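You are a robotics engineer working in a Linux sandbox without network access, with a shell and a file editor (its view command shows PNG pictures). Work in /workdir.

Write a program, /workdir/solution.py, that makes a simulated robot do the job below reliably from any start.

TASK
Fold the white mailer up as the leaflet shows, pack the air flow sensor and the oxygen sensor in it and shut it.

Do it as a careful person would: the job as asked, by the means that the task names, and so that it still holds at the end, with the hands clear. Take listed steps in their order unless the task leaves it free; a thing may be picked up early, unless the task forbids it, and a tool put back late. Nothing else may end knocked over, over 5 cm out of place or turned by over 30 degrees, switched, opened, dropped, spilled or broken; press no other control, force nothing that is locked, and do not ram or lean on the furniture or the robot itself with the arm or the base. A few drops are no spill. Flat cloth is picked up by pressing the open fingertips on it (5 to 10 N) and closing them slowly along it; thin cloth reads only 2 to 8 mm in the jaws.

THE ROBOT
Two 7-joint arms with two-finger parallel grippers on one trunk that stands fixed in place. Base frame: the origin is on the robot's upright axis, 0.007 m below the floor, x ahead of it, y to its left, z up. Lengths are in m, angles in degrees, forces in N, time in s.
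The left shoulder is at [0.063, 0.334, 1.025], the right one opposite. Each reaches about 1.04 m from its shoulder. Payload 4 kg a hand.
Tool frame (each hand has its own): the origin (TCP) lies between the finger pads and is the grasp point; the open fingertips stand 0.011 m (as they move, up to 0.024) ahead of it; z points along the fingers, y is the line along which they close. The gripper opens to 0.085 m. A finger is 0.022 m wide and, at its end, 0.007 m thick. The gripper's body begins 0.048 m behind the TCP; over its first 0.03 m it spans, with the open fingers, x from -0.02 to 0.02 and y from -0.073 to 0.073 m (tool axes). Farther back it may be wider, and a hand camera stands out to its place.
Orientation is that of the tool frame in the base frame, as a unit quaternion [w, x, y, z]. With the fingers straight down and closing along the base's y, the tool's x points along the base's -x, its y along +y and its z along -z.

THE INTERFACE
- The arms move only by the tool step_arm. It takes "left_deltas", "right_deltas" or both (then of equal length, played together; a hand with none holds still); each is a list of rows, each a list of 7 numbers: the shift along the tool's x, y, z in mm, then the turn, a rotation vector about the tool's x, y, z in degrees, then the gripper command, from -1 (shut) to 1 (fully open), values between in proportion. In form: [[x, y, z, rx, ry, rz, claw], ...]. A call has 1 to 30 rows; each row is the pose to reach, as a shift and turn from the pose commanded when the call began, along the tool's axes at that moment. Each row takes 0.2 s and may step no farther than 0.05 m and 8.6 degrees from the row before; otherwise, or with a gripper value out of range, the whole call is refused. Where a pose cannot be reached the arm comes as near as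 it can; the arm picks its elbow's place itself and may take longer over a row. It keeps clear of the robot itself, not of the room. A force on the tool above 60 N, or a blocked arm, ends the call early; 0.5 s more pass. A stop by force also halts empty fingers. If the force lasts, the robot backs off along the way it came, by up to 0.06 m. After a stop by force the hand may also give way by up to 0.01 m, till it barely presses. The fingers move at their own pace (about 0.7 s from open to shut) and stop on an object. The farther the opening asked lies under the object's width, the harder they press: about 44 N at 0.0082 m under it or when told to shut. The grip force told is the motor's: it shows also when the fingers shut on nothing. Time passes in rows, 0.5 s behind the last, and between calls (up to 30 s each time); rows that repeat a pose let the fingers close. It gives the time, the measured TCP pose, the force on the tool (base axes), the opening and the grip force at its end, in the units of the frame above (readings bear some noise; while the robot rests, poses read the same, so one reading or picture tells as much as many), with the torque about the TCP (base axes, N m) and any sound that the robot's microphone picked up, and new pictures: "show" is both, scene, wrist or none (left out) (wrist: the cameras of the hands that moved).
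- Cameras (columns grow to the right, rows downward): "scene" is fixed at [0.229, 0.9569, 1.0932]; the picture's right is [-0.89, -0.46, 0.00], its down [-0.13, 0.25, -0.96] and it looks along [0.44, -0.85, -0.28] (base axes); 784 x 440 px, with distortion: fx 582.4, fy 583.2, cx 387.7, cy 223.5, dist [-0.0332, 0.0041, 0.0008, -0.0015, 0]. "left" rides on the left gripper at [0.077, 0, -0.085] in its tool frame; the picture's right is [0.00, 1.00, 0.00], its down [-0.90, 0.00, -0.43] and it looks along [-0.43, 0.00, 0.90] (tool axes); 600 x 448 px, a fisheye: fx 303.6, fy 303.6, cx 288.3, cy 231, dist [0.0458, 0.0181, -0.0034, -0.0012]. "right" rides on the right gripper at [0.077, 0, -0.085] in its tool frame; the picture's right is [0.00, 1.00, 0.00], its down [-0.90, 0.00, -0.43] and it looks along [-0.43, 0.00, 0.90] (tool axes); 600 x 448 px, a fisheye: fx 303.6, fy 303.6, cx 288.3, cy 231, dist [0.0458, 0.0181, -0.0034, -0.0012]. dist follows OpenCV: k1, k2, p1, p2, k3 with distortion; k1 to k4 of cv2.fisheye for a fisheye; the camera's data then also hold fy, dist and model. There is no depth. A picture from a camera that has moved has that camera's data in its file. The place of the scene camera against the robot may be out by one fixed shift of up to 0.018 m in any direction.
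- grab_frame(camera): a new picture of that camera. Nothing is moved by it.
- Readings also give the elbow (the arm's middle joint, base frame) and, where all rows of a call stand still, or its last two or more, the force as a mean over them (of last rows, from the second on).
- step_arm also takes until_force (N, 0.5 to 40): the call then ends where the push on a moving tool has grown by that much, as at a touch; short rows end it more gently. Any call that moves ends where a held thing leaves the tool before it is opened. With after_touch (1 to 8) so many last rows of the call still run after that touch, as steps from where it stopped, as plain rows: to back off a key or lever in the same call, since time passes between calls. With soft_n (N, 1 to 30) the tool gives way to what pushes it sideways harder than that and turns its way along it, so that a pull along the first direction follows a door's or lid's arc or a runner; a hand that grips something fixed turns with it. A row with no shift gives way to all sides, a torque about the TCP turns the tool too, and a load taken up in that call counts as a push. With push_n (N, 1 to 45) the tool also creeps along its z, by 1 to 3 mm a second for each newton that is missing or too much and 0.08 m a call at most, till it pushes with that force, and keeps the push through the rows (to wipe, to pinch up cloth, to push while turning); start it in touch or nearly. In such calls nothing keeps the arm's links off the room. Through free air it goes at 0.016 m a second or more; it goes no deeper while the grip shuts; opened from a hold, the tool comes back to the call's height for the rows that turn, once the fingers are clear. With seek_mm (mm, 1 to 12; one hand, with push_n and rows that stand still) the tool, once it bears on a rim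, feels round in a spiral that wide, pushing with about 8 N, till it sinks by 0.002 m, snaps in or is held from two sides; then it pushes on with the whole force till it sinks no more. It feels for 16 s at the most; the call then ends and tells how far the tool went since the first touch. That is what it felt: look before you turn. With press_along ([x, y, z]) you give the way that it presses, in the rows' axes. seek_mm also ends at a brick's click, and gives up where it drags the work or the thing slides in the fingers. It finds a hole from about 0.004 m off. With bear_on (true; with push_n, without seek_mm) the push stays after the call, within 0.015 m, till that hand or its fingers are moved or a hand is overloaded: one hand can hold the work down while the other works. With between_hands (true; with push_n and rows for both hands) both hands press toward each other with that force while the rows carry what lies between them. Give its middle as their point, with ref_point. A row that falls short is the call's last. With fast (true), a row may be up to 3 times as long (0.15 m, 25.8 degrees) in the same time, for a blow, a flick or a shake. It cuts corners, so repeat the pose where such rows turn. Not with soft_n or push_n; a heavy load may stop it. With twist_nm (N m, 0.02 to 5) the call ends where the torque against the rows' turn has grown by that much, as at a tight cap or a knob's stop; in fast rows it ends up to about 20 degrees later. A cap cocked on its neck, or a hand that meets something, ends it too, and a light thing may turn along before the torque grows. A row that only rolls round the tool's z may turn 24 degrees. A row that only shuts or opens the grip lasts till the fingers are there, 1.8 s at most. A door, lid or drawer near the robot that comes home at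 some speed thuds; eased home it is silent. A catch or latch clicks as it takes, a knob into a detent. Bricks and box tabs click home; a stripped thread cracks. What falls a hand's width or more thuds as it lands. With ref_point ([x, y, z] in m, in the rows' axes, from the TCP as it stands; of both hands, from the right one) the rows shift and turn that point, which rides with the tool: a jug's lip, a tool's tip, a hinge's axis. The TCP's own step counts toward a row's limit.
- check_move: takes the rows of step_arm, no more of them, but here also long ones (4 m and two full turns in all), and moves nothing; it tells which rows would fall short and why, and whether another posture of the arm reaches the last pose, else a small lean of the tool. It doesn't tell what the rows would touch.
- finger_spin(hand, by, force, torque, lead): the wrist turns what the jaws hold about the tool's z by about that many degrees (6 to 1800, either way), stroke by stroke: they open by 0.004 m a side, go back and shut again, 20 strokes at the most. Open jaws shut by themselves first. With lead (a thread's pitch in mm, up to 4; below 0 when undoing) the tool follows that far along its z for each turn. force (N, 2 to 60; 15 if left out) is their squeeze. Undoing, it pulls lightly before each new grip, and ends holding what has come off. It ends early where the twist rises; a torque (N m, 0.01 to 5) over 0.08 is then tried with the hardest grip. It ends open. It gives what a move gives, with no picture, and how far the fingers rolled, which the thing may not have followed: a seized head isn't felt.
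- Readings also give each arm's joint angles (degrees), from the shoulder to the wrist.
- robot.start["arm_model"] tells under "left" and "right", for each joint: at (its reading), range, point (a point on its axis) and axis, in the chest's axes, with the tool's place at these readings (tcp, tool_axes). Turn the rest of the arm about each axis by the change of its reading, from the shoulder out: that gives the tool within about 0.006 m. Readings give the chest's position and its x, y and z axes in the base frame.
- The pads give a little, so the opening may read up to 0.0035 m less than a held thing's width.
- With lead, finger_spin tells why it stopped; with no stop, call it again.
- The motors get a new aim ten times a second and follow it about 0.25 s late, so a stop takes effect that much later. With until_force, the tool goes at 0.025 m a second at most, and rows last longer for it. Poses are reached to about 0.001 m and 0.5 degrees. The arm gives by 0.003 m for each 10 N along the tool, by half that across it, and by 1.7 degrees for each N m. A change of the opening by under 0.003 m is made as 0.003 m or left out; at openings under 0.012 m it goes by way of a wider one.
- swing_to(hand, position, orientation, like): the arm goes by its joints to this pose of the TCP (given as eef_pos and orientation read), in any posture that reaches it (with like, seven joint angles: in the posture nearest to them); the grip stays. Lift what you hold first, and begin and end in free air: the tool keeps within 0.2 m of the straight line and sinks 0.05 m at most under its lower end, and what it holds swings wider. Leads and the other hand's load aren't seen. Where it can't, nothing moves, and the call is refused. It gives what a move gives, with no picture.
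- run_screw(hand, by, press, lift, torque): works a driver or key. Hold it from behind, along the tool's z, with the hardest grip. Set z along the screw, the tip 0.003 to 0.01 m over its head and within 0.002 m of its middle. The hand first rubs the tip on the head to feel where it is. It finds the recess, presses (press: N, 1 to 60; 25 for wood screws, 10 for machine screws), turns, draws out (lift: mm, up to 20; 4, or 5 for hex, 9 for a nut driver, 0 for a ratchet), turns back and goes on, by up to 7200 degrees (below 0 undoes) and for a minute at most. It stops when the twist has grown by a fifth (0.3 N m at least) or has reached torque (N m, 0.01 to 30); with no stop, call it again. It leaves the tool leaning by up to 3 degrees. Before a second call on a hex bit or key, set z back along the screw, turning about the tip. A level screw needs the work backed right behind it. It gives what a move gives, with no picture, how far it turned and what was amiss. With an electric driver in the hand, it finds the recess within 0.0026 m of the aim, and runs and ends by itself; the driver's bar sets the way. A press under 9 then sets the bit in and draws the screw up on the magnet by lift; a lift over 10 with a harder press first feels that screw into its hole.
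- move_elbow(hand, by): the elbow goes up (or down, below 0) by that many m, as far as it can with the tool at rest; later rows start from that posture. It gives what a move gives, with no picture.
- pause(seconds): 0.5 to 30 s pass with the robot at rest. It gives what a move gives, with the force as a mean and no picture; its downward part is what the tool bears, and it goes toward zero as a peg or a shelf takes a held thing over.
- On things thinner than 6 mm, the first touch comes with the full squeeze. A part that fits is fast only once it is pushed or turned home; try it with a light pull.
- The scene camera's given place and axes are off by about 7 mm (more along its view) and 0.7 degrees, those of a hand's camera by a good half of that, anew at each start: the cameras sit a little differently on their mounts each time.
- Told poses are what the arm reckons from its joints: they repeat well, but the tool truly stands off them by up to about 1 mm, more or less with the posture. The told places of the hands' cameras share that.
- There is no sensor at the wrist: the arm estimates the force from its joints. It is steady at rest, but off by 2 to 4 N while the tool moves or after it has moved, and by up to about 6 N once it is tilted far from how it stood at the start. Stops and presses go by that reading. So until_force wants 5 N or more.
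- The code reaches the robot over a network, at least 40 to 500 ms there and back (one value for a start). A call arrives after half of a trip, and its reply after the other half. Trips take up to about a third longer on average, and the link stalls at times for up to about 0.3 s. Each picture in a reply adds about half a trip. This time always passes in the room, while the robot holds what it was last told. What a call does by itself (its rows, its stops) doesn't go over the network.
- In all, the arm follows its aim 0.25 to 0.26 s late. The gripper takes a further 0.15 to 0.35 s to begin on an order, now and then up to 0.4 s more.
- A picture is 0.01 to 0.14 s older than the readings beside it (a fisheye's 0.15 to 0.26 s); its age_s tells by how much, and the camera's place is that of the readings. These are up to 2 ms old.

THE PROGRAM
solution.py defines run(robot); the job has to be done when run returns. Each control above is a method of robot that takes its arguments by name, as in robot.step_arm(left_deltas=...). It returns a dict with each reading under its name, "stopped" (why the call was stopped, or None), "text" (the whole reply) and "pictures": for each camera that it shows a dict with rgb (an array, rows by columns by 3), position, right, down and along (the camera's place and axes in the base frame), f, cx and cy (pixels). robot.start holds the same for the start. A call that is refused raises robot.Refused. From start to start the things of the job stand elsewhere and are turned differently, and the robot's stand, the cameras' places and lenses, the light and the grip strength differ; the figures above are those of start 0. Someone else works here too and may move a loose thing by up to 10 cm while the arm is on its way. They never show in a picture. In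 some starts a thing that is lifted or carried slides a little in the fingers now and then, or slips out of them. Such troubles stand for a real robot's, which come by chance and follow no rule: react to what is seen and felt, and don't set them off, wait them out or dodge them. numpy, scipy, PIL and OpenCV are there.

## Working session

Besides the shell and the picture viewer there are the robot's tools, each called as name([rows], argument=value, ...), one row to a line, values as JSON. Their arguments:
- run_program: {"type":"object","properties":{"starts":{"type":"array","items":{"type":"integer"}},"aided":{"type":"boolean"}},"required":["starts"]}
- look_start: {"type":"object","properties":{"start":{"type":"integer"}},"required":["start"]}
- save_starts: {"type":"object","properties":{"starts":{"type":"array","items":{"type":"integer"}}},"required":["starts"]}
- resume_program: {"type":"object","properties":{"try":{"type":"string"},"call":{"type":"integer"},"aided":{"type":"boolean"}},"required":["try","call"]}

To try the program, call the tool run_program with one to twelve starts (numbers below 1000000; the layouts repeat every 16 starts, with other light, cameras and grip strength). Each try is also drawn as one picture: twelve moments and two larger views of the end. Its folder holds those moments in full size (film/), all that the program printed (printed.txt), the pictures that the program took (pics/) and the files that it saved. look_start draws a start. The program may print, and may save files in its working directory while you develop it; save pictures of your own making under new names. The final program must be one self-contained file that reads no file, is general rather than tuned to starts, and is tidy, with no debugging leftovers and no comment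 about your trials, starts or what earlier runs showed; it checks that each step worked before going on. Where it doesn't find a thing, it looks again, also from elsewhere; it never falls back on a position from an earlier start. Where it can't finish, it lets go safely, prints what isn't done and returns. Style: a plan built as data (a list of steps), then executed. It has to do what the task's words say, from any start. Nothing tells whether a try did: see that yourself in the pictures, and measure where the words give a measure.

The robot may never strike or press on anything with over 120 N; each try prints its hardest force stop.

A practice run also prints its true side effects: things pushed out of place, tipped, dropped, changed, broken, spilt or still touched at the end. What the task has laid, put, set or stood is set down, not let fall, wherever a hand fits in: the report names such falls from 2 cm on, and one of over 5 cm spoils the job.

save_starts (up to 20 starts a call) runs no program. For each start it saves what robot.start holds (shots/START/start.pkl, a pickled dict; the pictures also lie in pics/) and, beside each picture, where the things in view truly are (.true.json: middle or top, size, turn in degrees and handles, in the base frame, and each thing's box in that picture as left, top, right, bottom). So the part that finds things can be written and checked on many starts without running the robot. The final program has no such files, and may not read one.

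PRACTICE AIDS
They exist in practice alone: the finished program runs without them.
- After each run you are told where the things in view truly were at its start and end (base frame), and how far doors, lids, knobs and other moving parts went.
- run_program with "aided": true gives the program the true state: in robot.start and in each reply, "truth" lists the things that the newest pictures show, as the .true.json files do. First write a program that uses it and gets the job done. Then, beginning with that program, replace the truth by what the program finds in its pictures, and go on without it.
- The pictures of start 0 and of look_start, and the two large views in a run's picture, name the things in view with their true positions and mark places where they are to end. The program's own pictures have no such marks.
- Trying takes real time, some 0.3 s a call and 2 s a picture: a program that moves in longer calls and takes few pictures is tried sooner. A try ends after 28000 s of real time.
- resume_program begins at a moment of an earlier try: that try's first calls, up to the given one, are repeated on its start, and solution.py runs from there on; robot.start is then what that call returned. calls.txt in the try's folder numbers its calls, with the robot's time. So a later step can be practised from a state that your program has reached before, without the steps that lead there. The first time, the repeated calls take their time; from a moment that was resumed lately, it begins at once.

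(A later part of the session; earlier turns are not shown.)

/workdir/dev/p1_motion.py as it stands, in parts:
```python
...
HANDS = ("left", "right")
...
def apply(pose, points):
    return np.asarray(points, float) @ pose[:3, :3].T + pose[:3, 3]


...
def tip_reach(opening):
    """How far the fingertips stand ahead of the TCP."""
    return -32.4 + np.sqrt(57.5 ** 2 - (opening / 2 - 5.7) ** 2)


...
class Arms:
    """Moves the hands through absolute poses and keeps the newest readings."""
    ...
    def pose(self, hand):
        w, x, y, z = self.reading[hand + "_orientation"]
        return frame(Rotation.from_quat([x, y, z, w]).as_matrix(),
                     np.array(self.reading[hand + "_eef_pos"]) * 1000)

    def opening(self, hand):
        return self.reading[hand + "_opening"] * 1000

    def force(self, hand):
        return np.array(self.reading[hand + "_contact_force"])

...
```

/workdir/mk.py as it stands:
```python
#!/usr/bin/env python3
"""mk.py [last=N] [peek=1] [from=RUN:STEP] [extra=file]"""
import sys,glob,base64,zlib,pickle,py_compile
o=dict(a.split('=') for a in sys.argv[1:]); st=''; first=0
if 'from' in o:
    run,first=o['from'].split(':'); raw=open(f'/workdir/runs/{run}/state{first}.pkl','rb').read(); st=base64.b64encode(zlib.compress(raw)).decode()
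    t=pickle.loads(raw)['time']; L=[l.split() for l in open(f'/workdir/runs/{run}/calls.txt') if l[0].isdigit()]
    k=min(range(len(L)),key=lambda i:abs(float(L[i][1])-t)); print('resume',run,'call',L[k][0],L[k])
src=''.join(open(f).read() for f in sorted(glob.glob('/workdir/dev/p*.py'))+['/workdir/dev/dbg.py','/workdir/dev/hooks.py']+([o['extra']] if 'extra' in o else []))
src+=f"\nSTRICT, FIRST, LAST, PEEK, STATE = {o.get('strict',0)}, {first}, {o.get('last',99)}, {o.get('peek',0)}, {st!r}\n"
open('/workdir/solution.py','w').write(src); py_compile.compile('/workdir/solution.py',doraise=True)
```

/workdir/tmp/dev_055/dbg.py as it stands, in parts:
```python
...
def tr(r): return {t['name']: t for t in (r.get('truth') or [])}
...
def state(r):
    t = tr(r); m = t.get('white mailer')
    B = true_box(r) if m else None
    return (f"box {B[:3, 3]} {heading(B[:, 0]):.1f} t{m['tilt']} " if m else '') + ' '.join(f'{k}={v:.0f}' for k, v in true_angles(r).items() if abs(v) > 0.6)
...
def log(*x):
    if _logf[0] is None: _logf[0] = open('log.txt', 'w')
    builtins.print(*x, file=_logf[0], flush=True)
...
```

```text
truly, parts that move: white mailer right inner wall turns from 90 (shut) to 0 (open) degrees: -0 at the start, -0 to 108.3 on the way, 85 at the end; white mailer right front ear turns from 90 (shut) to 0 (open) degrees: -0 at the start, -0.7 to 149.7 on the way, 89.4 at the end; white mailer right wall top turns from 90 (shut) to 0 (open) degrees: -0 at the start, -0.2 to 99.1 on the way, 94.3 at the end; white mailer left front ear turns from 90 (shut) to 0 (open) degrees: -0 at the start, -0.7 to 154.4 on the way, 89.4 at the end; white mailer right outer wall turns from 90 (shut) to 0 (open) degrees: -0 at the start, -0 to 90.4 on the way, 89.5 at the end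; white mailer left inner wall turns from 90 (shut) to 0 (open) degrees: -0 at the start, -0 to 108 on the way, 86.3 at the end; white mailer left wall top turns from 90 (shut) to 0 (open) degrees: -0 at the start, -0.2 to 99.4 on the way, 93 at the end; white mailer left outer wall turns from 90 (shut) to 0 (open) degrees: -0 at the start, -0 to 90.4 on the way, 89.5 at the end
The mailer is folded, packed and shut.

start 115: the program ran to its end; ended at 862 s after 426 calls; force stops 0; side effects: none; picture: runs/056_start115/film.png
truly, at the start (base frame, m): white mailer middle [0.634, -0.245, 0.746], turned 151.0 degrees; air flow sensor middle [0.749, -0.493, 0.753], turned 176.0 degrees; white mailer inside top [0.632, -0.249, 0.747], turned 151.0 degrees; oxygen sensor middle [0.716, 0.068, 0.755], turned -27.0 degrees; white mailer right front ear middle [0.582, -0.126, 0.746], turned to -0.0 degrees (shut 90.0, open 0.0); white mailer right inner wall middle [0.479, -0.16, 0.746], turned to -0.0 degrees (shut 90.0, open 0.0); white mailer right wall top middle [0.507, -0.175, 0.746], turned to -0.0 degrees (shut 90.0, open 0.0); white mailer right outer wall middle [0.535, -0.191, 0.746], turned to -0.0 degrees (shut 90.0, open 0.0); white mailer front wall middle [0.672, -0.175, 0.746], turned to 0.0 degrees (shut 90.0, open 0.0); white mailer right back ear middle [0.506, -0.265, 0.746], turned to 0.0 degrees (shut 90.0, open 0.0)
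truly, at the end (base frame, m): white mailer right wall top middle [0.554, -0.08, 0.803], turned to 94.4 degrees (shut 90.0, open 0.0); white mailer left wall top middle [0.549, 0.08, 0.803], turned to 93.0 degrees (shut 90.0, open 0.0); white mailer right outer wall middle [0.554, -0.083, 0.775], turned to 89.5 degrees (shut 90.0, open 0.0); white mailer left outer wall middle [0.549, 0.084, 0.775], turned to 89.5 degrees (shut 90.0, open 0.0); white mailer right lid wing middle [0.555, -0.071, 0.78], turned to 91.8 degrees (shut 90.0, open 0.0); white mailer right inner wall middle [0.554, -0.076, 0.775], turned to 84.9 degrees (shut 90.0, open 0.0); white mailer left inner wall middle [0.549, 0.076, 0.775], turned to 86.3 degrees (shut 90.0, open 0.0); white mailer left lid wing middle [0.551, 0.071, 0.78], turned to 92.4 degrees (shut 90.0, open 0.0); white mailer lid middle [0.552, 0.0, 0.801], turned to 91.4 degrees (shut 90.0, open 0.0); white mailer back wall middle [0.602, 0.001, 0.775], turned to 91.2 degrees (shut 90.0, open 0.0); white mailer tuck flap middle [0.503, -0.001, 0.774], turned to 88.2 degrees (shut 90.0, open 0.0); white mailer front wall middle [0.5, -0.001, 0.774], turned to 89.2 degrees (shut 90.0, open 0.0)
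truly, parts that move: white mailer right front ear turns from 90 (shut) to 0 (open) degrees: -0 at the start, -3.4 to 148.9 on the way, 89.4 at the end; white mailer right inner wall turns from 90 (shut) to 0 (open) degrees: -0 at the start, -0 to 107.3 on the way, 84.9 at the end; white mailer right wall top turns from 90 (shut) to 0 (open) degrees: -0 at the start, -0.2 to 99.3 on the way, 94.4 at the end; white mailer right outer wall turns from 90 (shut) to 0 (open) degrees: -0 at the start, -0 to 90.4 on the way, 89.5 at the end; white mailer front wall turns from 90 (shut) to 0 (open) degrees: 0 at the start, 0 to 136.3 on the way, 89.2 at the end; white mailer right back ear turns from 90 (shut) to 0 (open) degrees: 0 at the start, -1.4 to 145.6 on the way, 89.5 at the end; white mailer tuck flap turns from 90 (shut) to 0 (open) degrees: -0 at the start, -0 to 115.6 on the way, 88.2 at the end; white mailer left lid wing turns from 90 (shut) to 0 (open) degrees: 0 at the start, -1 to 155.5 on the way, 92.4 at the end
The mailer is folded, packed and shut.

start 2000: the program ran to its end; ended at 776 s after 400 calls; force stops 0; side effects: none; picture: runs/056_start2000/film.png
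truly, at the start (base frame, m): white mailer middle [0.538, 0.216, 0.749], turned -48.0 degrees; air flow sensor middle [0.629, -0.16, 0.756], turned 28.0 degrees; white mailer inside top [0.541, 0.219, 0.75], turned -48.0 degrees; oxygen sensor middle [0.621, 0.55, 0.758], turned -50.0 degrees; white mailer left wall top middle [0.44, 0.323, 0.749], turned to -0.0 degrees (shut 90.0, open 0.0); white mailer left inner wall middle [0.419, 0.346, 0.749], turned to -0.0 degrees (shut 90.0, open 0.0); white mailer left outer wall middle [0.462, 0.299, 0.749], turned to -0.0 degrees (shut 90.0, open 0.0); white mailer left front ear middle [0.41, 0.238, 0.749], turned to -0.0 degrees (shut 90.0, open 0.0); white mailer left back ear middle [0.527, 0.345, 0.749], turned to 0.0 degrees (shut 90.0, open 0.0); white mailer right front ear middle [0.548, 0.087, 0.749], turned to -0.0 degrees (shut 90.0, open 0.0); white mailer front wall middle [0.478, 0.162, 0.749], turned to 0.0 degrees (shut 90.0, open 0.0); white mailer left lid wing middle [0.593, 0.392, 0.749], turned to 0.0 degrees (shut 90.0, open 0.0); white mailer back wall middle [0.597, 0.27, 0.749], turned to -0.0 degrees (shut 90.0, open 0.0); white mailer lid middle [0.655, 0.324, 0.749], turned to -0.0 degrees (shut 90.0, open 0.0); white mailer right outer wall middle [0.614, 0.133, 0.749], turned to -0.0 degrees (shut 90.0, open 0.0); white mailer right wall top middle [0.635, 0.109, 0.749], turned to -0.0 degrees (shut 90.0, open 0.0)
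truly, at the end (base frame, m): white mailer left wall top middle [0.556, 0.081, 0.806], turned to 93.1 degrees (shut 90.0, open 0.0); white mailer right wall top middle [0.555, -0.079, 0.806], turned to 93.7 degrees (shut 90.0, open 0.0); white mailer left outer wall middle [0.556, 0.085, 0.778], turned to 89.5 degrees (shut 90.0, open 0.0); white mailer right outer wall middle [0.555, -0.083, 0.778], turned to 89.5 degrees (shut 90.0, open 0.0); white mailer left lid wing middle [0.557, 0.073, 0.783], turned to 91.2 degrees (shut 90.0, open 0.0); white mailer left inner wall middle [0.556, 0.077, 0.778], turned to 86.2 degrees (shut 90.0, open 0.0); white mailer right lid wing middle [0.556, -0.07, 0.783], turned to 92.1 degrees (shut 90.0, open 0.0); white mailer right inner wall middle [0.555, -0.075, 0.778], turned to 85.6 degrees (shut 90.0, open 0.0); white mailer lid middle [0.556, 0.001, 0.804], turned to 91.4 degrees (shut 90.0, open 0.0); white mailer front wall middle [0.504, 0.001, 0.777], turned to 89.3 degrees (shut 90.0, open 0.0); white mailer back wall middle [0.607, 0.001, 0.778], turned to 91.2 degrees (shut 90.0, open 0.0); leaflet middle [0.979, 0.27, 0.88], turned -90.0 degrees
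truly, parts that move: white mailer left wall top turns from 90 (shut) to 0 (open) degrees: -0 at the start, -0.2 to 99.3 on the way, 93.1 at the end; white mailer left inner wall turns from 90 (shut) to 0 (open) degrees: -0 at the start, -0 to 106.4 on the way, 86.2 at the end; white mailer left outer wall turns from 90 (shut) to 0 (open) degrees: -0 at the start, -0 to 90.4 on the way, 89.5 at the end; white mailer left front ear turns from 90 (shut) to 0 (open) degrees: -0 at the start, -1.3 to 152.5 on the way, 89.4 at the end; white mailer left back ear turns from 90 (shut) to 0 (open) degrees: 0 at the start, -1.6 to 150.8 on the way, 89.5 at the end; white mailer right front ear turns from 90 (shut) to 0 (open) degrees: -0 at the start, -1.3 to 153.2 on the way, 89.4 at the end; white mailer front wall turns from 90 (shut) to 0 (open) degrees: 0 at the start, 0 to 134.9 on the way, 89.3 at the end; white mailer left lid wing turns from 90 (shut) to 0 (open) degrees: 0 at the start, 0 to 154.1 on the way, 91.2 at the end
The mailer is folded, packed and shut.

start 2001: the program ran to its end; ended at 471 s after 248 calls; force stops 0; side effects: none; picture: runs/056_start2001/film.png
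truly, at the start (base frame, m): white mailer middle [0.625, -0.139, 0.751], turned 21.0 degrees; air flow sensor middle [0.682, -0.414, 0.759], turned -133.0 degrees; white mailer inside top [0.623, -0.136, 0.752], turned 21.0 degrees; oxygen sensor middle [0.851, 0.069, 0.76], turned -122.0 degrees; white mailer tuck flap middle [0.539, 0.079, 0.751], turned to -0.0 degrees (shut 90.0, open 0.0); white mailer lid middle [0.567, 0.009, 0.751], turned to -0.0 degrees (shut 90.0, open 0.0); white mailer left front ear middle [0.558, -0.25, 0.751], turned to -0.0 degrees (shut 90.0, open 0.0); white mailer right lid wing middle [0.653, 0.043, 0.751], turned to 0.0 degrees (shut 90.0, open 0.0); white mailer left lid wing middle [0.48, -0.024, 0.751], turned to 0.0 degrees (shut 90.0, open 0.0); white mailer left inner wall middle [0.461, -0.204, 0.751], turned to -0.0 degrees (shut 90.0, open 0.0); white mailer left wall top middle [0.49, -0.192, 0.751], turned to -0.0 degrees (shut 90.0, open 0.0); white mailer left outer wall middle [0.52, -0.18, 0.751], turned to -0.0 degrees (shut 90.0, open 0.0); white mailer back wall middle [0.595, -0.064, 0.751], turned to -0.0 degrees (shut 90.0, open 0.0); white mailer front wall middle [0.654, -0.214, 0.751], turned to 0.0 degrees (shut 90.0, open 0.0); white mailer right back ear middle [0.691, -0.028, 0.751], turned to 0.0 degrees (shut 90.0, open 0.0); white mailer left back ear middle [0.501, -0.103, 0.751], turned to 0.0 degrees (shut 90.0, open 0.0)
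truly, at the end (base frame, m): white mailer middle [0.512, -0.06, 0.751], turned -68.0 degrees; air flow sensor middle [0.682, -0.414, 0.759], turned -133.0 degrees; white mailer inside top [0.515, -0.058, 0.753], turned -68.0 degrees; oxygen sensor middle [0.686, 0.376, 0.76], turned -121.0 degrees; white mailer right inner wall middle [0.577, -0.223, 0.751], turned to 0.1 degrees (shut 90.0, open 0.0); white mailer right front ear middle [0.496, -0.176, 0.778], turned to 0.0 degrees (shut 90.0, open 0.0); white mailer right wall top middle [0.566, -0.194, 0.751], turned to -0.0 degrees (shut 90.0, open 0.0); white mailer right outer wall middle [0.554, -0.164, 0.751], turned to 0.0 degrees (shut 90.0, open 0.0); white mailer right back ear middle [0.623, -0.125, 0.751], turned to 0.0 degrees (shut 90.0, open 0.0); white mailer left lid wing middle [0.625, 0.086, 0.751], turned to 0.4 degrees (shut 90.0, open 0.0); white mailer left back ear middle [0.547, 0.065, 0.751], turned to 0.0 degrees (shut 90.0, open 0.0); white mailer front wall middle [0.458, -0.081, 0.779], turned to 77.2 degrees (shut 90.0, open 0.0); white mailer left inner wall middle [0.446, 0.104, 0.752], turned to 1.1 degrees (shut 90.0, open 0.0); white mailer right lid wing middle [0.695, -0.087, 0.752], turned to 1.1 degrees (shut 90.0, open 0.0); white mailer left wall top middle [0.458, 0.075, 0.751], turned to 1.0 degrees (shut 90.0, open 0.0); white mailer back wall middle [0.587, -0.03, 0.751], turned to 0.0 degrees (shut 90.0, open 0.0)
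truly, parts that move: white mailer tuck flap turns from 90 (shut) to 0 (open) degrees: -0 at the start, -0.1 to 0.2 on the way, 0.2 at the end; white mailer lid turns from 90 (shut) to 0 (open) degrees: -0 at the start, -0 to 0.3 on the way, 0.2 at the end; white mailer left front ear turns from 90 (shut) to 0 (open) degrees: -0 at the start, -0.2 to -0 on the way, -0.2 at the end; white mailer right lid wing turns from 90 (shut) to 0 (open) degrees: 0 at the start, 0 to 3 on the way, 1.1 at the end; white mailer left lid wing turns from 90 (shut) to 0 (open) degrees: 0 at the start, 0 to 0.4 on the way, 0.4 at the end; white mailer left inner wall turns from 90 (shut) to 0 (open) degrees: -0 at the start, -0 to 5.5 on the way, 1.1 at the end; white mailer left wall top turns from 90 (shut) to 0 (open) degrees: -0 at the start, -0 to 6.1 on the way, 1 at the end; white mailer left outer wall turns from 90 (shut) to 0 (open) degrees: -0 at the start, -0 to 2.6 on the way, 0 at the end
Trouble in the step 'raise the lid off the bench': the lid does not stay up
Trouble in the step 'raise the lid off the bench': the lid does not stay up
Trouble in the step 'raise the lid off the bench': the lid does not stay up
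Trouble in the step 'raise the lid off the bench': the lid does not stay up
Not done: raise the lid off the bench; fold the back wall; fold the right ears in; fold the left ears in; roll the left side over its ears; roll the right side over its ears; pack the oxygen sensor; pack the air flow sensor; bend the tuck flap; fold the right wing in; fold the left wing in; shut the lid

start 2002: the program ran to its end; ended at 836 s after 387 calls; force stops 0; side effects: none; picture: runs/056_start2002/film.png
truly, at the start (base frame, m): white mailer middle [0.618, -0.078, 0.744], turned -102.0 degrees; air flow sensor middle [0.535, -0.387, 0.752], turned 153.0 degrees; white mailer inside top [0.622, -0.079, 0.746], turned -102.0 degrees; oxygen sensor middle [0.491, 0.224, 0.754], turned -114.0 degrees; white mailer right inner wall middle [0.582, -0.251, 0.744], turned to -0.0 degrees (shut 90.0, open 0.0); white mailer right wall top middle [0.588, -0.22, 0.744], turned to -0.0 degrees (shut 90.0, open 0.0); white mailer right outer wall middle [0.595, -0.188, 0.744], turned to -0.0 degrees (shut 90.0, open 0.0); white mailer right front ear middle [0.519, -0.162, 0.744], turned to -0.0 degrees (shut 90.0, open 0.0); white mailer right back ear middle [0.674, -0.195, 0.744], turned to 0.0 degrees (shut 90.0, open 0.0); white mailer left front ear middle [0.561, 0.038, 0.744], turned to -0.0 degrees (shut 90.0, open 0.0); white mailer right lid wing middle [0.755, -0.202, 0.744], turned to 0.0 degrees (shut 90.0, open 0.0); white mailer front wall middle [0.539, -0.062, 0.744], turned to 0.0 degrees (shut 90.0, open 0.0); white mailer left outer wall middle [0.641, 0.032, 0.744], turned to -0.0 degrees (shut 90.0, open 0.0); white mailer left wall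 top middle [0.647, 0.064, 0.744], turned to -0.0 degrees (shut 90.0, open 0.0); white mailer left inner wall middle [0.654, 0.094, 0.744], turned to -0.0 degrees (shut 90.0, open 0.0); white mailer back wall middle [0.697, -0.095, 0.744], turned to -0.0 degrees (shut 90.0, open 0.0)
truly, at the end (base frame, m): white mailer right wall top middle [0.549, -0.081, 0.802], turned to 94.5 degrees (shut 90.0, open 0.0); white mailer left wall top middle [0.551, 0.08, 0.802], turned to 93.1 degrees (shut 90.0, open 0.0); white mailer right outer wall middle [0.549, -0.084, 0.774], turned to 89.5 degrees (shut 90.0, open 0.0); white mailer left outer wall middle [0.551, 0.083, 0.774], turned to 89.5 degrees (shut 90.0, open 0.0); white mailer right lid wing middle [0.55, -0.072, 0.779], turned to 90.9 degrees (shut 90.0, open 0.0); white mailer right inner wall middle [0.549, -0.077, 0.774], turned to 84.8 degrees (shut 90.0, open 0.0); white mailer left lid wing middle [0.552, 0.071, 0.779], turned to 91.5 degrees (shut 90.0, open 0.0); white mailer left inner wall middle [0.551, 0.076, 0.774], turned to 86.2 degrees (shut 90.0, open 0.0); white mailer lid middle [0.551, 0.0, 0.8], turned to 91.5 degrees (shut 90.0, open 0.0); white mailer back wall middle [0.601, -0.001, 0.774], turned to 91.1 degrees (shut 90.0, open 0.0); white mailer front wall middle [0.498, 0.0, 0.773], turned to 89.3 degrees (shut 90.0, open 0.0)
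truly, parts that move: white mailer right inner wall turns from 90 (shut) to 0 (open) degrees: -0 at the start, -0 to 103.7 on the way, 84.8 at the end; white mailer right wall top turns from 90 (shut) to 0 (open) degrees: -0 at the start, -0.2 to 99.6 on the way, 94.5 at the end; white mailer right outer wall turns from 90 (shut) to 0 (open) degrees: -0 at the start, -0 to 90.4 on the way, 89.5 at the end; white mailer right front ear turns from 90 (shut) to 0 (open) degrees: -0 at the start, -0 to 148.9 on the way, 89.4 at the end; white mailer right back ear turns from 90 (shut) to 0 (open) degrees: 0 at the start, -1.1 to 145.8 on the way, 89.5 at the end; white mailer left front ear turns from 90 (shut) to 0 (open) degrees: -0 at the start, -0 to 154.8 on the way, 89.4 at the end; white mailer right lid wing turns from 90 (shut) to 0 (open) degrees: 0 at the start, -1.3 to 153.4 on the way, 90.9 at the end; white mailer front wall turns from 90 (shut) to 0 (open) degrees: 0 at the start, 0 to 134 on the way, 89.3 at the end
The mailer is folded, packed and shut.

start 2003: the program ran to its end; ended at 862 s after 406 calls; force stops 0; side effects: none; picture: runs/056_start2003/film.png
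truly, at the start (base frame, m): white mailer middle [0.634, -0.245, 0.746], turned 151.0 degrees; air flow sensor middle [0.749, -0.493, 0.753], turned 176.0 degrees; white mailer inside top [0.632, -0.249, 0.747], turned 151.0 degrees; oxygen sensor middle [0.716, 0.068, 0.755], turned -27.0 degrees; white mailer right lid wing middle [0.475, -0.34, 0.746], turned to 0.0 degrees (shut 90.0, open 0.0); white mailer lid middle [0.556, -0.385, 0.746], turned to -0.0 degrees (shut 90.0, open 0.0); white mailer tuck flap middle [0.52, -0.45, 0.746], turned to -0.0 degrees (shut 90.0, open 0.0); white mailer right back ear middle [0.506, -0.265, 0.746], turned to 0.0 degrees (shut 90.0, open 0.0); white mailer back wall middle [0.594, -0.316, 0.746], turned to -0.0 degrees (shut 90.0, open 0.0); white mailer left lid wing middle [0.637, -0.43, 0.746], turned to 0.0 degrees (shut 90.0, open 0.0); white mailer right outer wall middle [0.535, -0.191, 0.746], turned to -0.0 degrees (shut 90.0, open 0.0); white mailer right wall top middle [0.507, -0.175, 0.746], turned to -0.0 degrees (shut 90.0, open 0.0); white mailer left back ear middle [0.685, -0.364, 0.746], turned to 0.0 degrees (shut 90.0, open 0.0); white mailer right inner wall middle [0.479, -0.16, 0.746], turned to -0.0 degrees (shut 90.0, open 0.0); white mailer left outer wall middle [0.732, -0.3, 0.746], turned to -0.0 degrees (shut 90.0, open 0.0); white mailer right front ear middle [0.582, -0.126, 0.746], turned to -0.0 degrees (shut 90.0, open 0.0)
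truly, at the end (base frame, m): white mailer left wall top middle [0.552, 0.081, 0.803], turned to 92.5 degrees (shut 90.0, open 0.0); white mailer right wall top middle [0.554, -0.08, 0.803], turned to 94.1 degrees (shut 90.0, open 0.0); white mailer left outer wall middle [0.552, 0.084, 0.775], turned to 89.5 degrees (shut 90.0, open 0.0); white mailer right outer wall middle [0.554, -0.083, 0.775], turned to 89.5 degrees (shut 90.0, open 0.0); white mailer left lid wing middle [0.553, 0.072, 0.78], turned to 90.3 degrees (shut 90.0, open 0.0); white mailer left inner wall middle [0.552, 0.077, 0.775], turned to 86.8 degrees (shut 90.0, open 0.0); white mailer right lid wing middle [0.555, -0.071, 0.78], turned to 91.7 degrees (shut 90.0, open 0.0); white mailer right inner wall middle [0.554, -0.076, 0.775], turned to 85.2 degrees (shut 90.0, open 0.0); white mailer lid middle [0.554, 0.001, 0.801], turned to 91.4 degrees (shut 90.0, open 0.0); white mailer back wall middle [0.604, 0.001, 0.775], turned to 91.2 degrees (shut 90.0, open 0.0); white mailer front wall middle [0.501, 0.0, 0.774], turned to 89.3 degrees (shut 90.0, open 0.0)
truly, parts that move: white mailer right lid wing turns from 90 (shut) to 0 (open) degrees: 0 at the start, -1.2 to 157.3 on the way, 91.7 at the end; white mailer lid turns from 90 (shut) to 0 (open) degrees: -0 at the start, -1.1 to 91.4 on the way, 91.4 at the end; white mailer tuck flap turns from 90 (shut) to 0 (open) degrees: -0 at the start, -0 to 114.6 on the way, 88.1 at the end; white mailer right back ear turns from 90 (shut) to 0 (open) degrees: 0 at the start, -1.4 to 147.6 on the way, 89.5 at the end; white mailer back wall turns from 90 (shut) to 0 (open) degrees: -0 at the start, -0 to 91.2 on the way, 91.2 at the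 end; white mailer left lid wing turns from 90 (shut) to 0 (open) degrees: 0 at the start, 0 to 152.4 on the way, 90.3 at the end; white mailer right outer wall turns from 90 (shut) to 0 (open) degrees: -0 at the start, -0 to 90.4 on the way, 89.5 at the end; white mailer right wall top turns from 90 (shut) to 0 (open) degrees: -0 at the start, -0.2 to 99.3 on the way, 94.1 at the end
The mailer is folded, packed and shut.

start 50005: the program ran to its end; ended at 782 s after 385 calls; force stops 0; side effects: none; picture: runs/056_start50005/film.png
truly, at the start (base frame, m): white mailer middle [0.534, -0.099, 0.751], turned -41.0 degrees; air flow sensor middle [0.585, -0.397, 0.759], turned -116.0 degrees; white mailer inside top [0.537, -0.096, 0.752], turned -41.0 degrees; oxygen sensor middle [0.795, 0.18, 0.76], turned 176.0 degrees; white mailer right front ear middle [0.56, -0.226, 0.751], turned to -0.0 degrees (shut 90.0, open 0.0); white mailer front wall middle [0.482, -0.16, 0.751], turned to 0.0 degrees (shut 90.0, open 0.0); white mailer right outer wall middle [0.62, -0.173, 0.751], turned to -0.0 degrees (shut 90.0, open 0.0); white mailer left front ear middle [0.405, -0.093, 0.751], turned to -0.0 degrees (shut 90.0, open 0.0); white mailer right wall top middle [0.644, -0.194, 0.751], turned to -0.0 degrees (shut 90.0, open 0.0); white mailer right inner wall middle [0.668, -0.214, 0.751], turned to -0.0 degrees (shut 90.0, open 0.0); white mailer left outer wall middle [0.449, -0.026, 0.751], turned to -0.0 degrees (shut 90.0, open 0.0); white mailer right back ear middle [0.664, -0.106, 0.751], turned to 0.0 degrees (shut 90.0, open 0.0); white mailer back wall middle [0.587, -0.038, 0.751], turned to -0.0 degrees (shut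 90.0, open 0.0); white mailer left wall top middle [0.425, -0.005, 0.751], turned to -0.0 degrees (shut 90.0, open 0.0); white mailer left inner wall middle [0.401, 0.016, 0.751], turned to -0.0 degrees (shut 90.0, open 0.0); white mailer left back ear middle [0.508, 0.027, 0.751], turned to 0.0 degrees (shut 90.0, open 0.0)
truly, at the end (base frame, m): white mailer left wall top middle [0.55, 0.082, 0.809], turned to 93.0 degrees (shut 90.0, open 0.0); white mailer right wall top middle [0.555, -0.078, 0.809], turned to 94.0 degrees (shut 90.0, open 0.0); white mailer left outer wall middle [0.55, 0.085, 0.78], turned to 89.5 degrees (shut 90.0, open 0.0); white mailer right outer wall middle [0.555, -0.082, 0.78], turned to 89.5 degrees (shut 90.0, open 0.0); white mailer left lid wing middle [0.551, 0.073, 0.786], turned to 92.3 degrees (shut 90.0, open 0.0); white mailer left inner wall middle [0.55, 0.078, 0.78], turned to 86.3 degrees (shut 90.0, open 0.0); white mailer right lid wing middle [0.556, -0.07, 0.786], turned to 91.5 degrees (shut 90.0, open 0.0); white mailer right inner wall middle [0.555, -0.075, 0.78], turned to 85.3 degrees (shut 90.0, open 0.0); white mailer lid middle [0.553, 0.002, 0.807], turned to 91.4 degrees (shut 90.0, open 0.0); white mailer back wall middle [0.603, 0.003, 0.78], turned to 91.1 degrees (shut 90.0, open 0.0); white mailer front wall middle [0.5, 0.0, 0.78], turned to 89.3 degrees (shut 90.0, open 0.0); leaflet middle [0.964, -0.092, 0.882], turned -91.0 degrees
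truly, parts that move: white mailer right front ear turns from 90 (shut) to 0 (open) degrees: -0 at the start, -0 to 152.2 on the way, 89.4 at the end; white mailer front wall turns from 90 (shut) to 0 (open) degrees: 0 at the start, 0 to 134.1 on the way, 89.3 at the end; white mailer right outer wall turns from 90 (shut) to 0 (open) degrees: -0 at the start, -0 to 90.4 on the way, 89.5 at the end; white mailer left front ear turns from 90 (shut) to 0 (open) degrees: -0 at the start, -0.1 to 157.2 on the way, 89.4 at the end; white mailer right wall top turns from 90 (shut) to 0 (open) degrees: -0 at the start, -0.2 to 99.6 on the way, 94 at the end; white mailer right inner wall turns from 90 (shut) to 0 (open) degrees: -0 at the start, -0 to 106.5 on the way, 85.3 at the end; white mailer left outer wall turns from 90 (shut) to 0 (open) degrees: -0 at the start, -0 to 90.5 on the way, 89.5 at the end; white mailer right back ear turns from 90 (shut) to 0 (open) degrees: 0 at the start, -1.4 to 146 on the way, 89.5 at the end
The mailer is folded, packed and shut.

start 50011: the program ran to its end; ended at 886 s after 445 calls; force stops 0; side effects: none; picture: runs/056_start50011/film.png
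truly, at the start (base frame, m): white mailer middle [0.566, 0.042, 0.743], turned 68.0 degrees; air flow sensor middle [0.637, -0.221, 0.75], turned 104.0 degrees; white mailer inside top [0.562, 0.044, 0.744], turned 68.0 degrees; oxygen sensor middle [0.591, 0.412, 0.752], turned -102.0 degrees; white mailer left inner wall middle [0.498, -0.121, 0.743], turned to 0.0 degrees (shut 90.0, open 0.0); white mailer left wall top middle [0.51, -0.092, 0.743], turned to -0.0 degrees (shut 90.0, open 0.0); white mailer left outer wall middle [0.523, -0.062, 0.743], turned to -0.0 degrees (shut 90.0, open 0.0); white mailer left front ear middle [0.6, -0.083, 0.743], turned to -0.0 degrees (shut 90.0, open 0.0); white mailer left back ear middle [0.454, -0.022, 0.743], turned to 0.0 degrees (shut 90.0, open 0.0); white mailer right lid wing middle [0.454, 0.189, 0.743], turned to 0.0 degrees (shut 90.0, open 0.0); white mailer right back ear middle [0.532, 0.167, 0.743], turned to 0.0 degrees (shut 90.0, open 0.0); white mailer front wall middle [0.64, 0.012, 0.743], turned to 0.0 degrees (shut 90.0, open 0.0); white mailer back wall middle [0.491, 0.073, 0.743], turned to -0.0 degrees (shut 90.0, open 0.0); white mailer right inner wall middle [0.633, 0.205, 0.743], turned to -0.0 degrees (shut 90.0, open 0.0); white mailer left lid wing middle [0.383, 0.017, 0.743], turned to 0.0 degrees (shut 90.0, open 0.0); white mailer right wall top middle [0.621, 0.176, 0.743], turned to -0.0 degrees (shut 90.0, open 0.0)
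truly, at the end (base frame, m): white mailer left wall top middle [0.557, 0.083, 0.8], turned to 92.1 degrees (shut 90.0, open 0.0); white mailer right wall top middle [0.56, -0.077, 0.8], turned to 94.1 degrees (shut 90.0, open 0.0); white mailer left outer wall middle [0.557, 0.086, 0.772], turned to 89.5 degrees (shut 90.0, open 0.0); white mailer left lid wing middle [0.558, 0.075, 0.777], turned to 91.1 degrees (shut 90.0, open 0.0); white mailer right outer wall middle [0.56, -0.081, 0.772], turned to 89.5 degrees (shut 90.0, open 0.0); white mailer left inner wall middle [0.557, 0.079, 0.772], turned to 87.2 degrees (shut 90.0, open 0.0); white mailer right lid wing middle [0.561, -0.068, 0.777], turned to 91.5 degrees (shut 90.0, open 0.0); white mailer right inner wall middle [0.56, -0.073, 0.772], turned to 85.2 degrees (shut 90.0, open 0.0); white mailer lid middle [0.559, 0.003, 0.798], turned to 91.5 degrees (shut 90.0, open 0.0); white mailer back wall middle [0.609, 0.004, 0.772], turned to 91.1 degrees (shut 90.0, open 0.0); white mailer tuck flap middle [0.51, 0.002, 0.771], turned to 88.1 degrees (shut 90.0, open 0.0); white mailer front wall middle [0.507, 0.002, 0.771], turned to 89.3 degrees (shut 90.0, open 0.0)
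truly, parts that move: white mailer left inner wall turns from 90 (shut) to 0 (open) degrees: 0 at the start, 0 to 108.9 on the way, 87.2 at the end; white mailer left wall top turns from 90 (shut) to 0 (open) degrees: -0 at the start, -0.2 to 99.6 on the way, 92.1 at the end; white mailer left outer wall turns from 90 (shut) to 0 (open) degrees: -0 at the start, -0 to 90.4 on the way, 89.5 at the end; white mailer left front ear turns from 90 (shut) to 0 (open) degrees: -0 at the start, -0.8 to 155.2 on the way, 89.5 at the end; white mailer left back ear turns from 90 (shut) to 0 (open) degrees: 0 at the start, -1.8 to 151.5 on the way, 89.5 at the end; white mailer right lid wing turns from 90 (shut) to 0 (open) degrees: 0 at the start, -1 to 154.5 on the way, 91.5 at the end; white mailer right back ear turns from 90 (shut) to 0 (open) degrees: 0 at the start, -1.4 to 145.6 on the way, 89.5 at the end; white mailer front wall turns from 90 (shut) to 0 (open) degrees: 0 at the start, 0 to 134.7 on the way, 89.3 at the end
The mailer is folded, packed and shut.

start 50013: the program ran to its end; ended at 840 s after 441 calls; force stops 0; side effects: none; picture: runs/056_start50013/film.png
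truly, at the start (base frame, m): white mailer middle [0.622, -0.294, 0.733], turned -9.0 degrees; air flow sensor middle [0.546, -0.469, 0.741], turned 123.0 degrees; white mailer inside top [0.622, -0.291, 0.735], turned -9.0 degrees; oxygen sensor middle [0.637, 0.16, 0.743], turned 47.0 degrees; white mailer left front ear middle [0.508, -0.356, 0.733], turned to -0.0 degrees (shut 90.0, open 0.0); white mailer left wall top middle [0.479, -0.271, 0.733], turned to -0.0 degrees (shut 90.0, open 0.0); white mailer left inner wall middle [0.448, -0.266, 0.733], turned to -0.0 degrees (shut 90.0, open 0.0); white mailer left outer wall middle [0.511, -0.276, 0.733], turned to -0.0 degrees (shut 90.0, open 0.0); white mailer front wall middle [0.609, -0.374, 0.733], turned to 0.0 degrees (shut 90.0, open 0.0); white mailer left back ear middle [0.533, -0.2, 0.733], turned to 0.0 degrees (shut 90.0, open 0.0); white mailer left lid wing middle [0.556, -0.122, 0.733], turned to 0.0 degrees (shut 90.0, open 0.0); white mailer back wall middle [0.635, -0.215, 0.733], turned to -0.0 degrees (shut 90.0, open 0.0); white mailer right front ear middle [0.71, -0.389, 0.733], turned to -0.0 degrees (shut 90.0, open 0.0); white mailer right outer wall middle [0.733, -0.313, 0.733], turned to -0.0 degrees (shut 90.0, open 0.0); white mailer tuck flap middle [0.66, -0.063, 0.733], turned to -0.0 degrees (shut 90.0, open 0.0); white mailer lid middle [0.648, -0.137, 0.733], turned to -0.0 degrees (shut 90.0, open 0.0)
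truly, at the end (base frame, m): white mailer right wall top middle [0.557, -0.082, 0.791], turned to 94.2 degrees (shut 90.0, open 0.0); white mailer left wall top middle [0.557, 0.078, 0.791], turned to 93.0 degrees (shut 90.0, open 0.0); white mailer right outer wall middle [0.557, -0.086, 0.763], turned to 89.5 degrees (shut 90.0, open 0.0); white mailer left outer wall middle [0.557, 0.082, 0.763], turned to 89.5 degrees (shut 90.0, open 0.0); white mailer right lid wing middle [0.559, -0.074, 0.768], turned to 91.0 degrees (shut 90.0, open 0.0); white mailer right inner wall middle [0.557, -0.078, 0.763], turned to 85.1 degrees (shut 90.0, open 0.0); white mailer left lid wing middle [0.558, 0.07, 0.768], turned to 91.2 degrees (shut 90.0, open 0.0); white mailer left inner wall middle [0.557, 0.074, 0.763], turned to 86.3 degrees (shut 90.0, open 0.0); white mailer lid middle [0.558, -0.002, 0.789], turned to 91.5 degrees (shut 90.0, open 0.0); white mailer front wall middle [0.505, -0.002, 0.762], turned to 89.3 degrees (shut 90.0, open 0.0); white mailer back wall middle [0.608, -0.002, 0.762], turned to 91.1 degrees (shut 90.0, open 0.0)
truly, parts that move: white mailer left front ear turns from 90 (shut) to 0 (open) degrees: -0 at the start, -3 to 154 on the way, 89.4 at the end; white mailer left wall top turns from 90 (shut) to 0 (open) degrees: -0 at the start, -0.3 to 99.2 on the way, 93 at the end; white mailer left inner wall turns from 90 (shut) to 0 (open) degrees: -0 at the start, -0 to 108.5 on the way, 86.3 at the end; white mailer left outer wall turns from 90 (shut) to 0 (open) degrees: -0 at the start, -0 to 90.4 on the way, 89.5 at the end; white mailer front wall turns from 90 (shut) to 0 (open) degrees: 0 at the start, 0 to 136 on the way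, 89.3 at the end; white mailer left back ear turns from 90 (shut) to 0 (open) degrees: 0 at the start, -1.4 to 150.5 on the way, 89.5 at the end; white mailer left lid wing turns from 90 (shut) to 0 (open) degrees: 0 at the start, 0 to 156.7 on the way, 91.2 at the end; white mailer back wall turns from 90 (shut) to 0 (open) degrees: -0 at the start, -0 to 91.1 on the way, 91.1 at the end
The mailer is folded, packed and shut.

start 50015: the program ran to its end; ended at 880 s after 407 calls; force stops 0; side effects: none; picture: runs/056_start50015/film.png
truly, at the start (base frame, m): white mailer middle [0.633, 0.034, 0.734], turned 174.0 degrees; air flow sensor middle [0.579, -0.407, 0.742], turned -94.0 degrees; white mailer inside top [0.633, 0.03, 0.736], turned 174.0 degrees; oxygen sensor middle [0.662, 0.229, 0.744], turned -103.0 degrees; white mailer right front ear middle [0.54, 0.124, 0.734], turned to -0.0 degrees (shut 90.0, open 0.0); white mailer right wall top middle [0.489, 0.05, 0.734], turned to -0.0 degrees (shut 90.0, open 0.0); white mailer right outer wall middle [0.521, 0.046, 0.734], turned to -0.0 degrees (shut 90.0, open 0.0); white mailer right inner wall middle [0.458, 0.053, 0.734], turned to -0.0 degrees (shut 90.0, open 0.0); white mailer front wall middle [0.642, 0.114, 0.734], turned to 0.0 degrees (shut 90.0, open 0.0); white mailer right lid wing middle [0.523, -0.115, 0.734], turned to 0.0 degrees (shut 90.0, open 0.0); white mailer tuck flap middle [0.608, -0.199, 0.734], turned to -0.0 degrees (shut 90.0, open 0.0); white mailer right back ear middle [0.523, -0.034, 0.734], turned to 0.0 degrees (shut 90.0, open 0.0); white mailer lid middle [0.616, -0.125, 0.734], turned to -0.0 degrees (shut 90.0, open 0.0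); white mailer left front ear middle [0.743, 0.101, 0.734], turned to -0.0 degrees (shut 90.0, open 0.0); white mailer back wall middle [0.624, -0.046, 0.734], turned to -0.0 degrees (shut 90.0, open 0.0); white mailer left lid wing middle [0.708, -0.135, 0.734], turned to 0.0 degrees (shut 90.0, open 0.0)
truly, at the end (base frame, m): white mailer left wall top middle [0.55, 0.084, 0.792], turned to 92.7 degrees (shut 90.0, open 0.0); white mailer right wall top middle [0.555, -0.077, 0.792], turned to 94.0 degrees (shut 90.0, open 0.0); white mailer left outer wall middle [0.55, 0.087, 0.764], turned to 89.5 degrees (shut 90.0, open 0.0); white mailer left lid wing middle [0.552, 0.075, 0.769], turned to 91.1 degrees (shut 90.0, open 0.0); white mailer left inner wall middle [0.55, 0.08, 0.764], turned to 86.6 degrees (shut 90.0, open 0.0); white mailer right outer wall middle [0.555, -0.08, 0.764], turned to 89.5 degrees (shut 90.0, open 0.0); white mailer right lid wing middle [0.556, -0.068, 0.769], turned to 90.6 degrees (shut 90.0, open 0.0); white mailer right inner wall middle [0.555, -0.073, 0.764], turned to 85.3 degrees (shut 90.0, open 0.0); white mailer lid middle [0.553, 0.003, 0.79], turned to 91.5 degrees (shut 90.0, open 0.0); white mailer back wall middle [0.603, 0.005, 0.764], turned to 91.1 degrees (shut 90.0, open 0.0); white mailer front wall middle [0.501, 0.002, 0.763], turned to 89.3 degrees (shut 90.0, open 0.0)
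truly, parts that move: white mailer right front ear turns from 90 (shut) to 0 (open) degrees: -0 at the start, -0 to 153.4 on the way, 89.4 at the end; white mailer right wall top turns from 90 (shut) to 0 (open) degrees: -0 at the start, -0.2 to 99.6 on the way, 94 at the end; white mailer right outer wall turns from 90 (shut) to 0 (open) degrees: -0 at the start, -0 to 90.4 on the way, 89.5 at the end; white mailer right inner wall turns from 90 (shut) to 0 (open) degrees: -0 at the start, -0 to 107.2 on the way, 85.3 at the end; white mailer front wall turns from 90 (shut) to 0 (open) degrees: 0 at the start, 0 to 134 on the way, 89.3 at the end; white mailer right lid wing turns from 90 (shut) to 0 (open) degrees: 0 at the start, -1.3 to 153 on the way, 90.6 at the end; white mailer tuck flap turns from 90 (shut) to 0 (open) degrees: -0 at the start, -0 to 114.9 on the way, 88.1 at the end; white mailer right back ear turns from 90 (shut) to 0 (open) degrees: 0 at the start, -1.2 to 152.6 on the way, 89.5 at the end
Trouble in the step 'move the oxygen sensor out of the way': the oxygen sensor slipped out of the fingers
The mailer is folded, packed and shut.
```

View /workdir/runs/056_start2001/film.png

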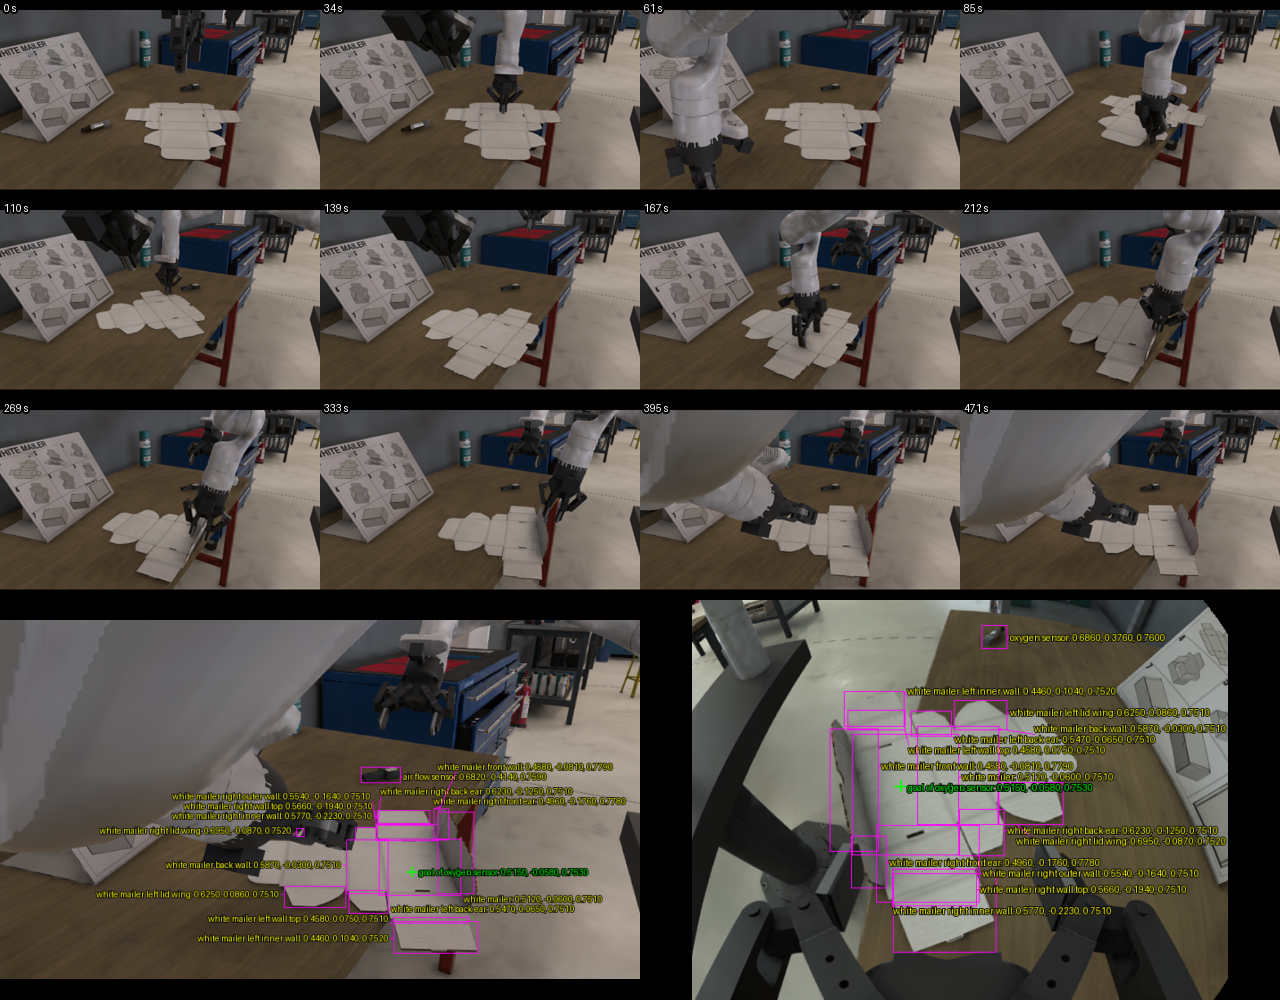

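```bash
cd /workdir; ls runs/056_start2001/pics | grep png | tail -30 | tr '\n' ' '; sed -n '112,170p' runs/056_start2001/calls.txt | tr '\n' ';'
```

```text
113_left.png 114_right.png 117_left.png 118_right.png 141_left.png 142_right.png 147_right.png 169_left.png 170_right.png 172_left.png 173_right.png 182_left.png 183_right.png 188_right.png 209_left.png 210_right.png 212_left.png 213_right.png 221_left.png 222_right.png 228_right.png 248_left.png 249_right.png 251_left.png 252_right.png 260_left.png 261_right.png 267_right.png 287_left.png 288_right.png 112 196.2 s step_arm;113 197.5 s step_arm;114 200.9 s step_arm;115 202.0 s pause;116 202.3 s grab_frame;117 202.4 s grab_frame;118 205.2 s step_arm;119 207.6 s step_arm;120 208.8 s step_arm;121 209.9 s pause;122 209.9 s grab_frame;123 212.0 s step_arm;124 214.5 s step_arm;125 215.9 s step_arm;126 217.9 s step_arm;127 221.1 s step_arm;128 225.6 s step_arm;129 227.1 s step_arm;130 228.1 s step_arm;131 229.6 s pause;132 234.3 s step_arm;133 241.8 s pause;134 245.2 s step_arm;135 248.4 s step_arm;136 249.9 s step_arm;137 251.3 s step_arm;138 255.2 s step_arm;139 256.3 s pause;140 256.4 s grab_frame;141 256.5 s grab_frame;142 258.5 s pause;143 258.6 s grab_frame;144 258.8 s grab_frame;145 262.4 s step_arm;146 264.6 s step_arm;147 267.3 s step_arm;148 268.7 s step_arm;149 271.9 s step_arm;150 273.1 s move_elbow;151 274.2 s pause;152 274.3 s grab_frame;153 274.4 s grab_frame;154 277.0 s step_arm;155 279.8 s step_arm;156 280.5 s step_arm;157 281.6 s pause;158 281.7 s grab_frame;159 283.1 s step_arm;160 285.5 s step_arm;161 286.9 s step_arm;162 288.9 s step_arm;163 292.1 s step_arm;164 296.0 s step_arm;165 297.4 s step_arm;166 298.4 s step_arm;167 300.0 s pause;168 304.4 s step_arm;169 311.9 s pause;170 315.9 s step_arm;
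```

```bash
cd /workdir; cat > tmp/x_peek.py <<'EOF'
def run(robot):
    a = Arms(robot); T = {}
    for c in ('scene', 'left', 'right'):
        T.update(tr(robot.grab_frame(camera=c)))
    r = {'truth': list(T.values())}
    log(state(r)); 
    for n in ('white mailer', 'white mailer tuck flap', 'white mailer right lid wing', 'white mailer left lid wing', 'white mailer lid','white mailer right inner wall','white mailer left inner wall'):
        if n in T: log(n, T[n]['centre'], T[n].get('pivot'))
    for h in HANDS: log(h, apply(a.pose(h), (0, 0, tip_reach(a.opening(h)))), a.pose(h)[:3, 2] * 100, a.opening(h), a.force(h))
EOF
./mk.py extra=tmp/x_peek.py
```

```text
(no output)
```

resume_program(try="056_start2001", call=124, aided=true)

```text
start 2001: the program ran to its end; ended at 215 s after 3 calls; force stops 0; side effects: return box front is still touched; picture: runs/057_start2001/film.png
truly, at the start (base frame, m): white mailer middle [0.625, -0.139, 0.751], turned 21.0 degrees; air flow sensor middle [0.682, -0.414, 0.759], turned -133.0 degrees; white mailer inside top [0.623, -0.136, 0.752], turned 21.0 degrees; oxygen sensor middle [0.851, 0.069, 0.76], turned -122.0 degrees; white mailer tuck flap middle [0.539, 0.079, 0.751], turned to -0.0 degrees (shut 90.0, open 0.0); white mailer lid middle [0.567, 0.009, 0.751], turned to -0.0 degrees (shut 90.0, open 0.0); white mailer left front ear middle [0.558, -0.25, 0.751], turned to -0.0 degrees (shut 90.0, open 0.0); white mailer right lid wing middle [0.653, 0.043, 0.751], turned to 0.0 degrees (shut 90.0, open 0.0); white mailer left lid wing middle [0.48, -0.024, 0.751], turned to 0.0 degrees (shut 90.0, open 0.0); white mailer left inner wall middle [0.461, -0.204, 0.751],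 turned to -0.0 degrees (shut 90.0, open 0.0); white mailer left wall top middle [0.49, -0.192, 0.751], turned to -0.0 degrees (shut 90.0, open 0.0); white mailer left outer wall middle [0.52, -0.18, 0.751], turned to -0.0 degrees (shut 90.0, open 0.0); white mailer back wall middle [0.595, -0.064, 0.751], turned to -0.0 degrees (shut 90.0, open 0.0); white mailer front wall middle [0.654, -0.214, 0.751], turned to 0.0 degrees (shut 90.0, open 0.0); white mailer right back ear middle [0.691, -0.028, 0.751], turned to 0.0 degrees (shut 90.0, open 0.0); white mailer left back ear middle [0.501, -0.103, 0.751], turned to 0.0 degrees (shut 90.0, open 0.0)
truly, at the end (base frame, m): white mailer middle [0.579, 0.002, 0.788], turned -90.0 degrees; air flow sensor middle [0.682, -0.414, 0.759], turned -133.0 degrees; white mailer inside top [0.583, 0.002, 0.789], turned -90.0 degrees; oxygen sensor middle [0.686, 0.376, 0.76], turned -121.0 degrees; white mailer front wall middle [0.521, 0.01, 0.817], turned to 75.5 degrees (shut 90.0, open 0.0); white mailer left front ear middle [0.522, 0.109, 0.789], turned to 0.0 degrees (shut 90.0, open 0.0); white mailer right lid wing middle [0.738, -0.09, 0.807], turned to 0.1 degrees (shut 90.0, open 0.0); white mailer left outer wall middle [0.58, 0.111, 0.76], turned to 2.6 degrees (shut 90.0, open 0.0); white mailer tuck flap middle [0.814, -0.001, 0.781], turned to -0.0 degrees (shut 90.0, open 0.0); white mailer left wall top middle [0.58, 0.143, 0.754], turned to 6.1 degrees (shut 90.0, open 0.0); white mailer right front ear middle [0.521, -0.089, 0.842], turned to 0.0 degrees (shut 90.0, open 0.0); white mailer lid middle [0.738, 0.0, 0.783], turned to 0.0 degrees (shut 90.0, open 0.0); white mailer left inner wall middle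 [0.58, 0.174, 0.753], turned to 5.5 degrees (shut 90.0, open 0.0); white mailer back wall middle [0.66, 0.001, 0.786], turned to -0.0 degrees (shut 90.0, open 0.0); white mailer right back ear middle [0.658, -0.098, 0.812], turned to 0.1 degrees (shut 90.0, open 0.0); white mailer left back ear middle [0.659, 0.1, 0.759], turned to 0.4 degrees (shut 90.0, open 0.0)
truly, parts that move: white mailer tuck flap turns from 90 (shut) to 0 (open) degrees: -0 at the start, -0 to -0 on the way, -0 at the end; white mailer lid turns from 90 (shut) to 0 (open) degrees: -0 at the start, -0 to -0 on the way, 0 at the end; white mailer left front ear turns from 90 (shut) to 0 (open) degrees: -0 at the start, -0 to -0 on the way, 0 at the end; white mailer right lid wing turns from 90 (shut) to 0 (open) degrees: 0 at the start, 0 to 0.1 on the way, 0.1 at the end; white mailer left lid wing turns from 90 (shut) to 0 (open) degrees: 0 at the start, 0 to 0 on the way, 0 at the end; white mailer left inner wall turns from 90 (shut) to 0 (open) degrees: -0 at the start, -0 to 5.5 on the way, 5.5 at the end; white mailer left wall top turns from 90 (shut) to 0 (open) degrees: -0 at the start, -0 to 6.1 on the way, 6.1 at the end; white mailer left outer wall turns from 90 (shut) to 0 (open) degrees: -0 at the start, -0 to 2.6 on the way, 2.6 at the end
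```

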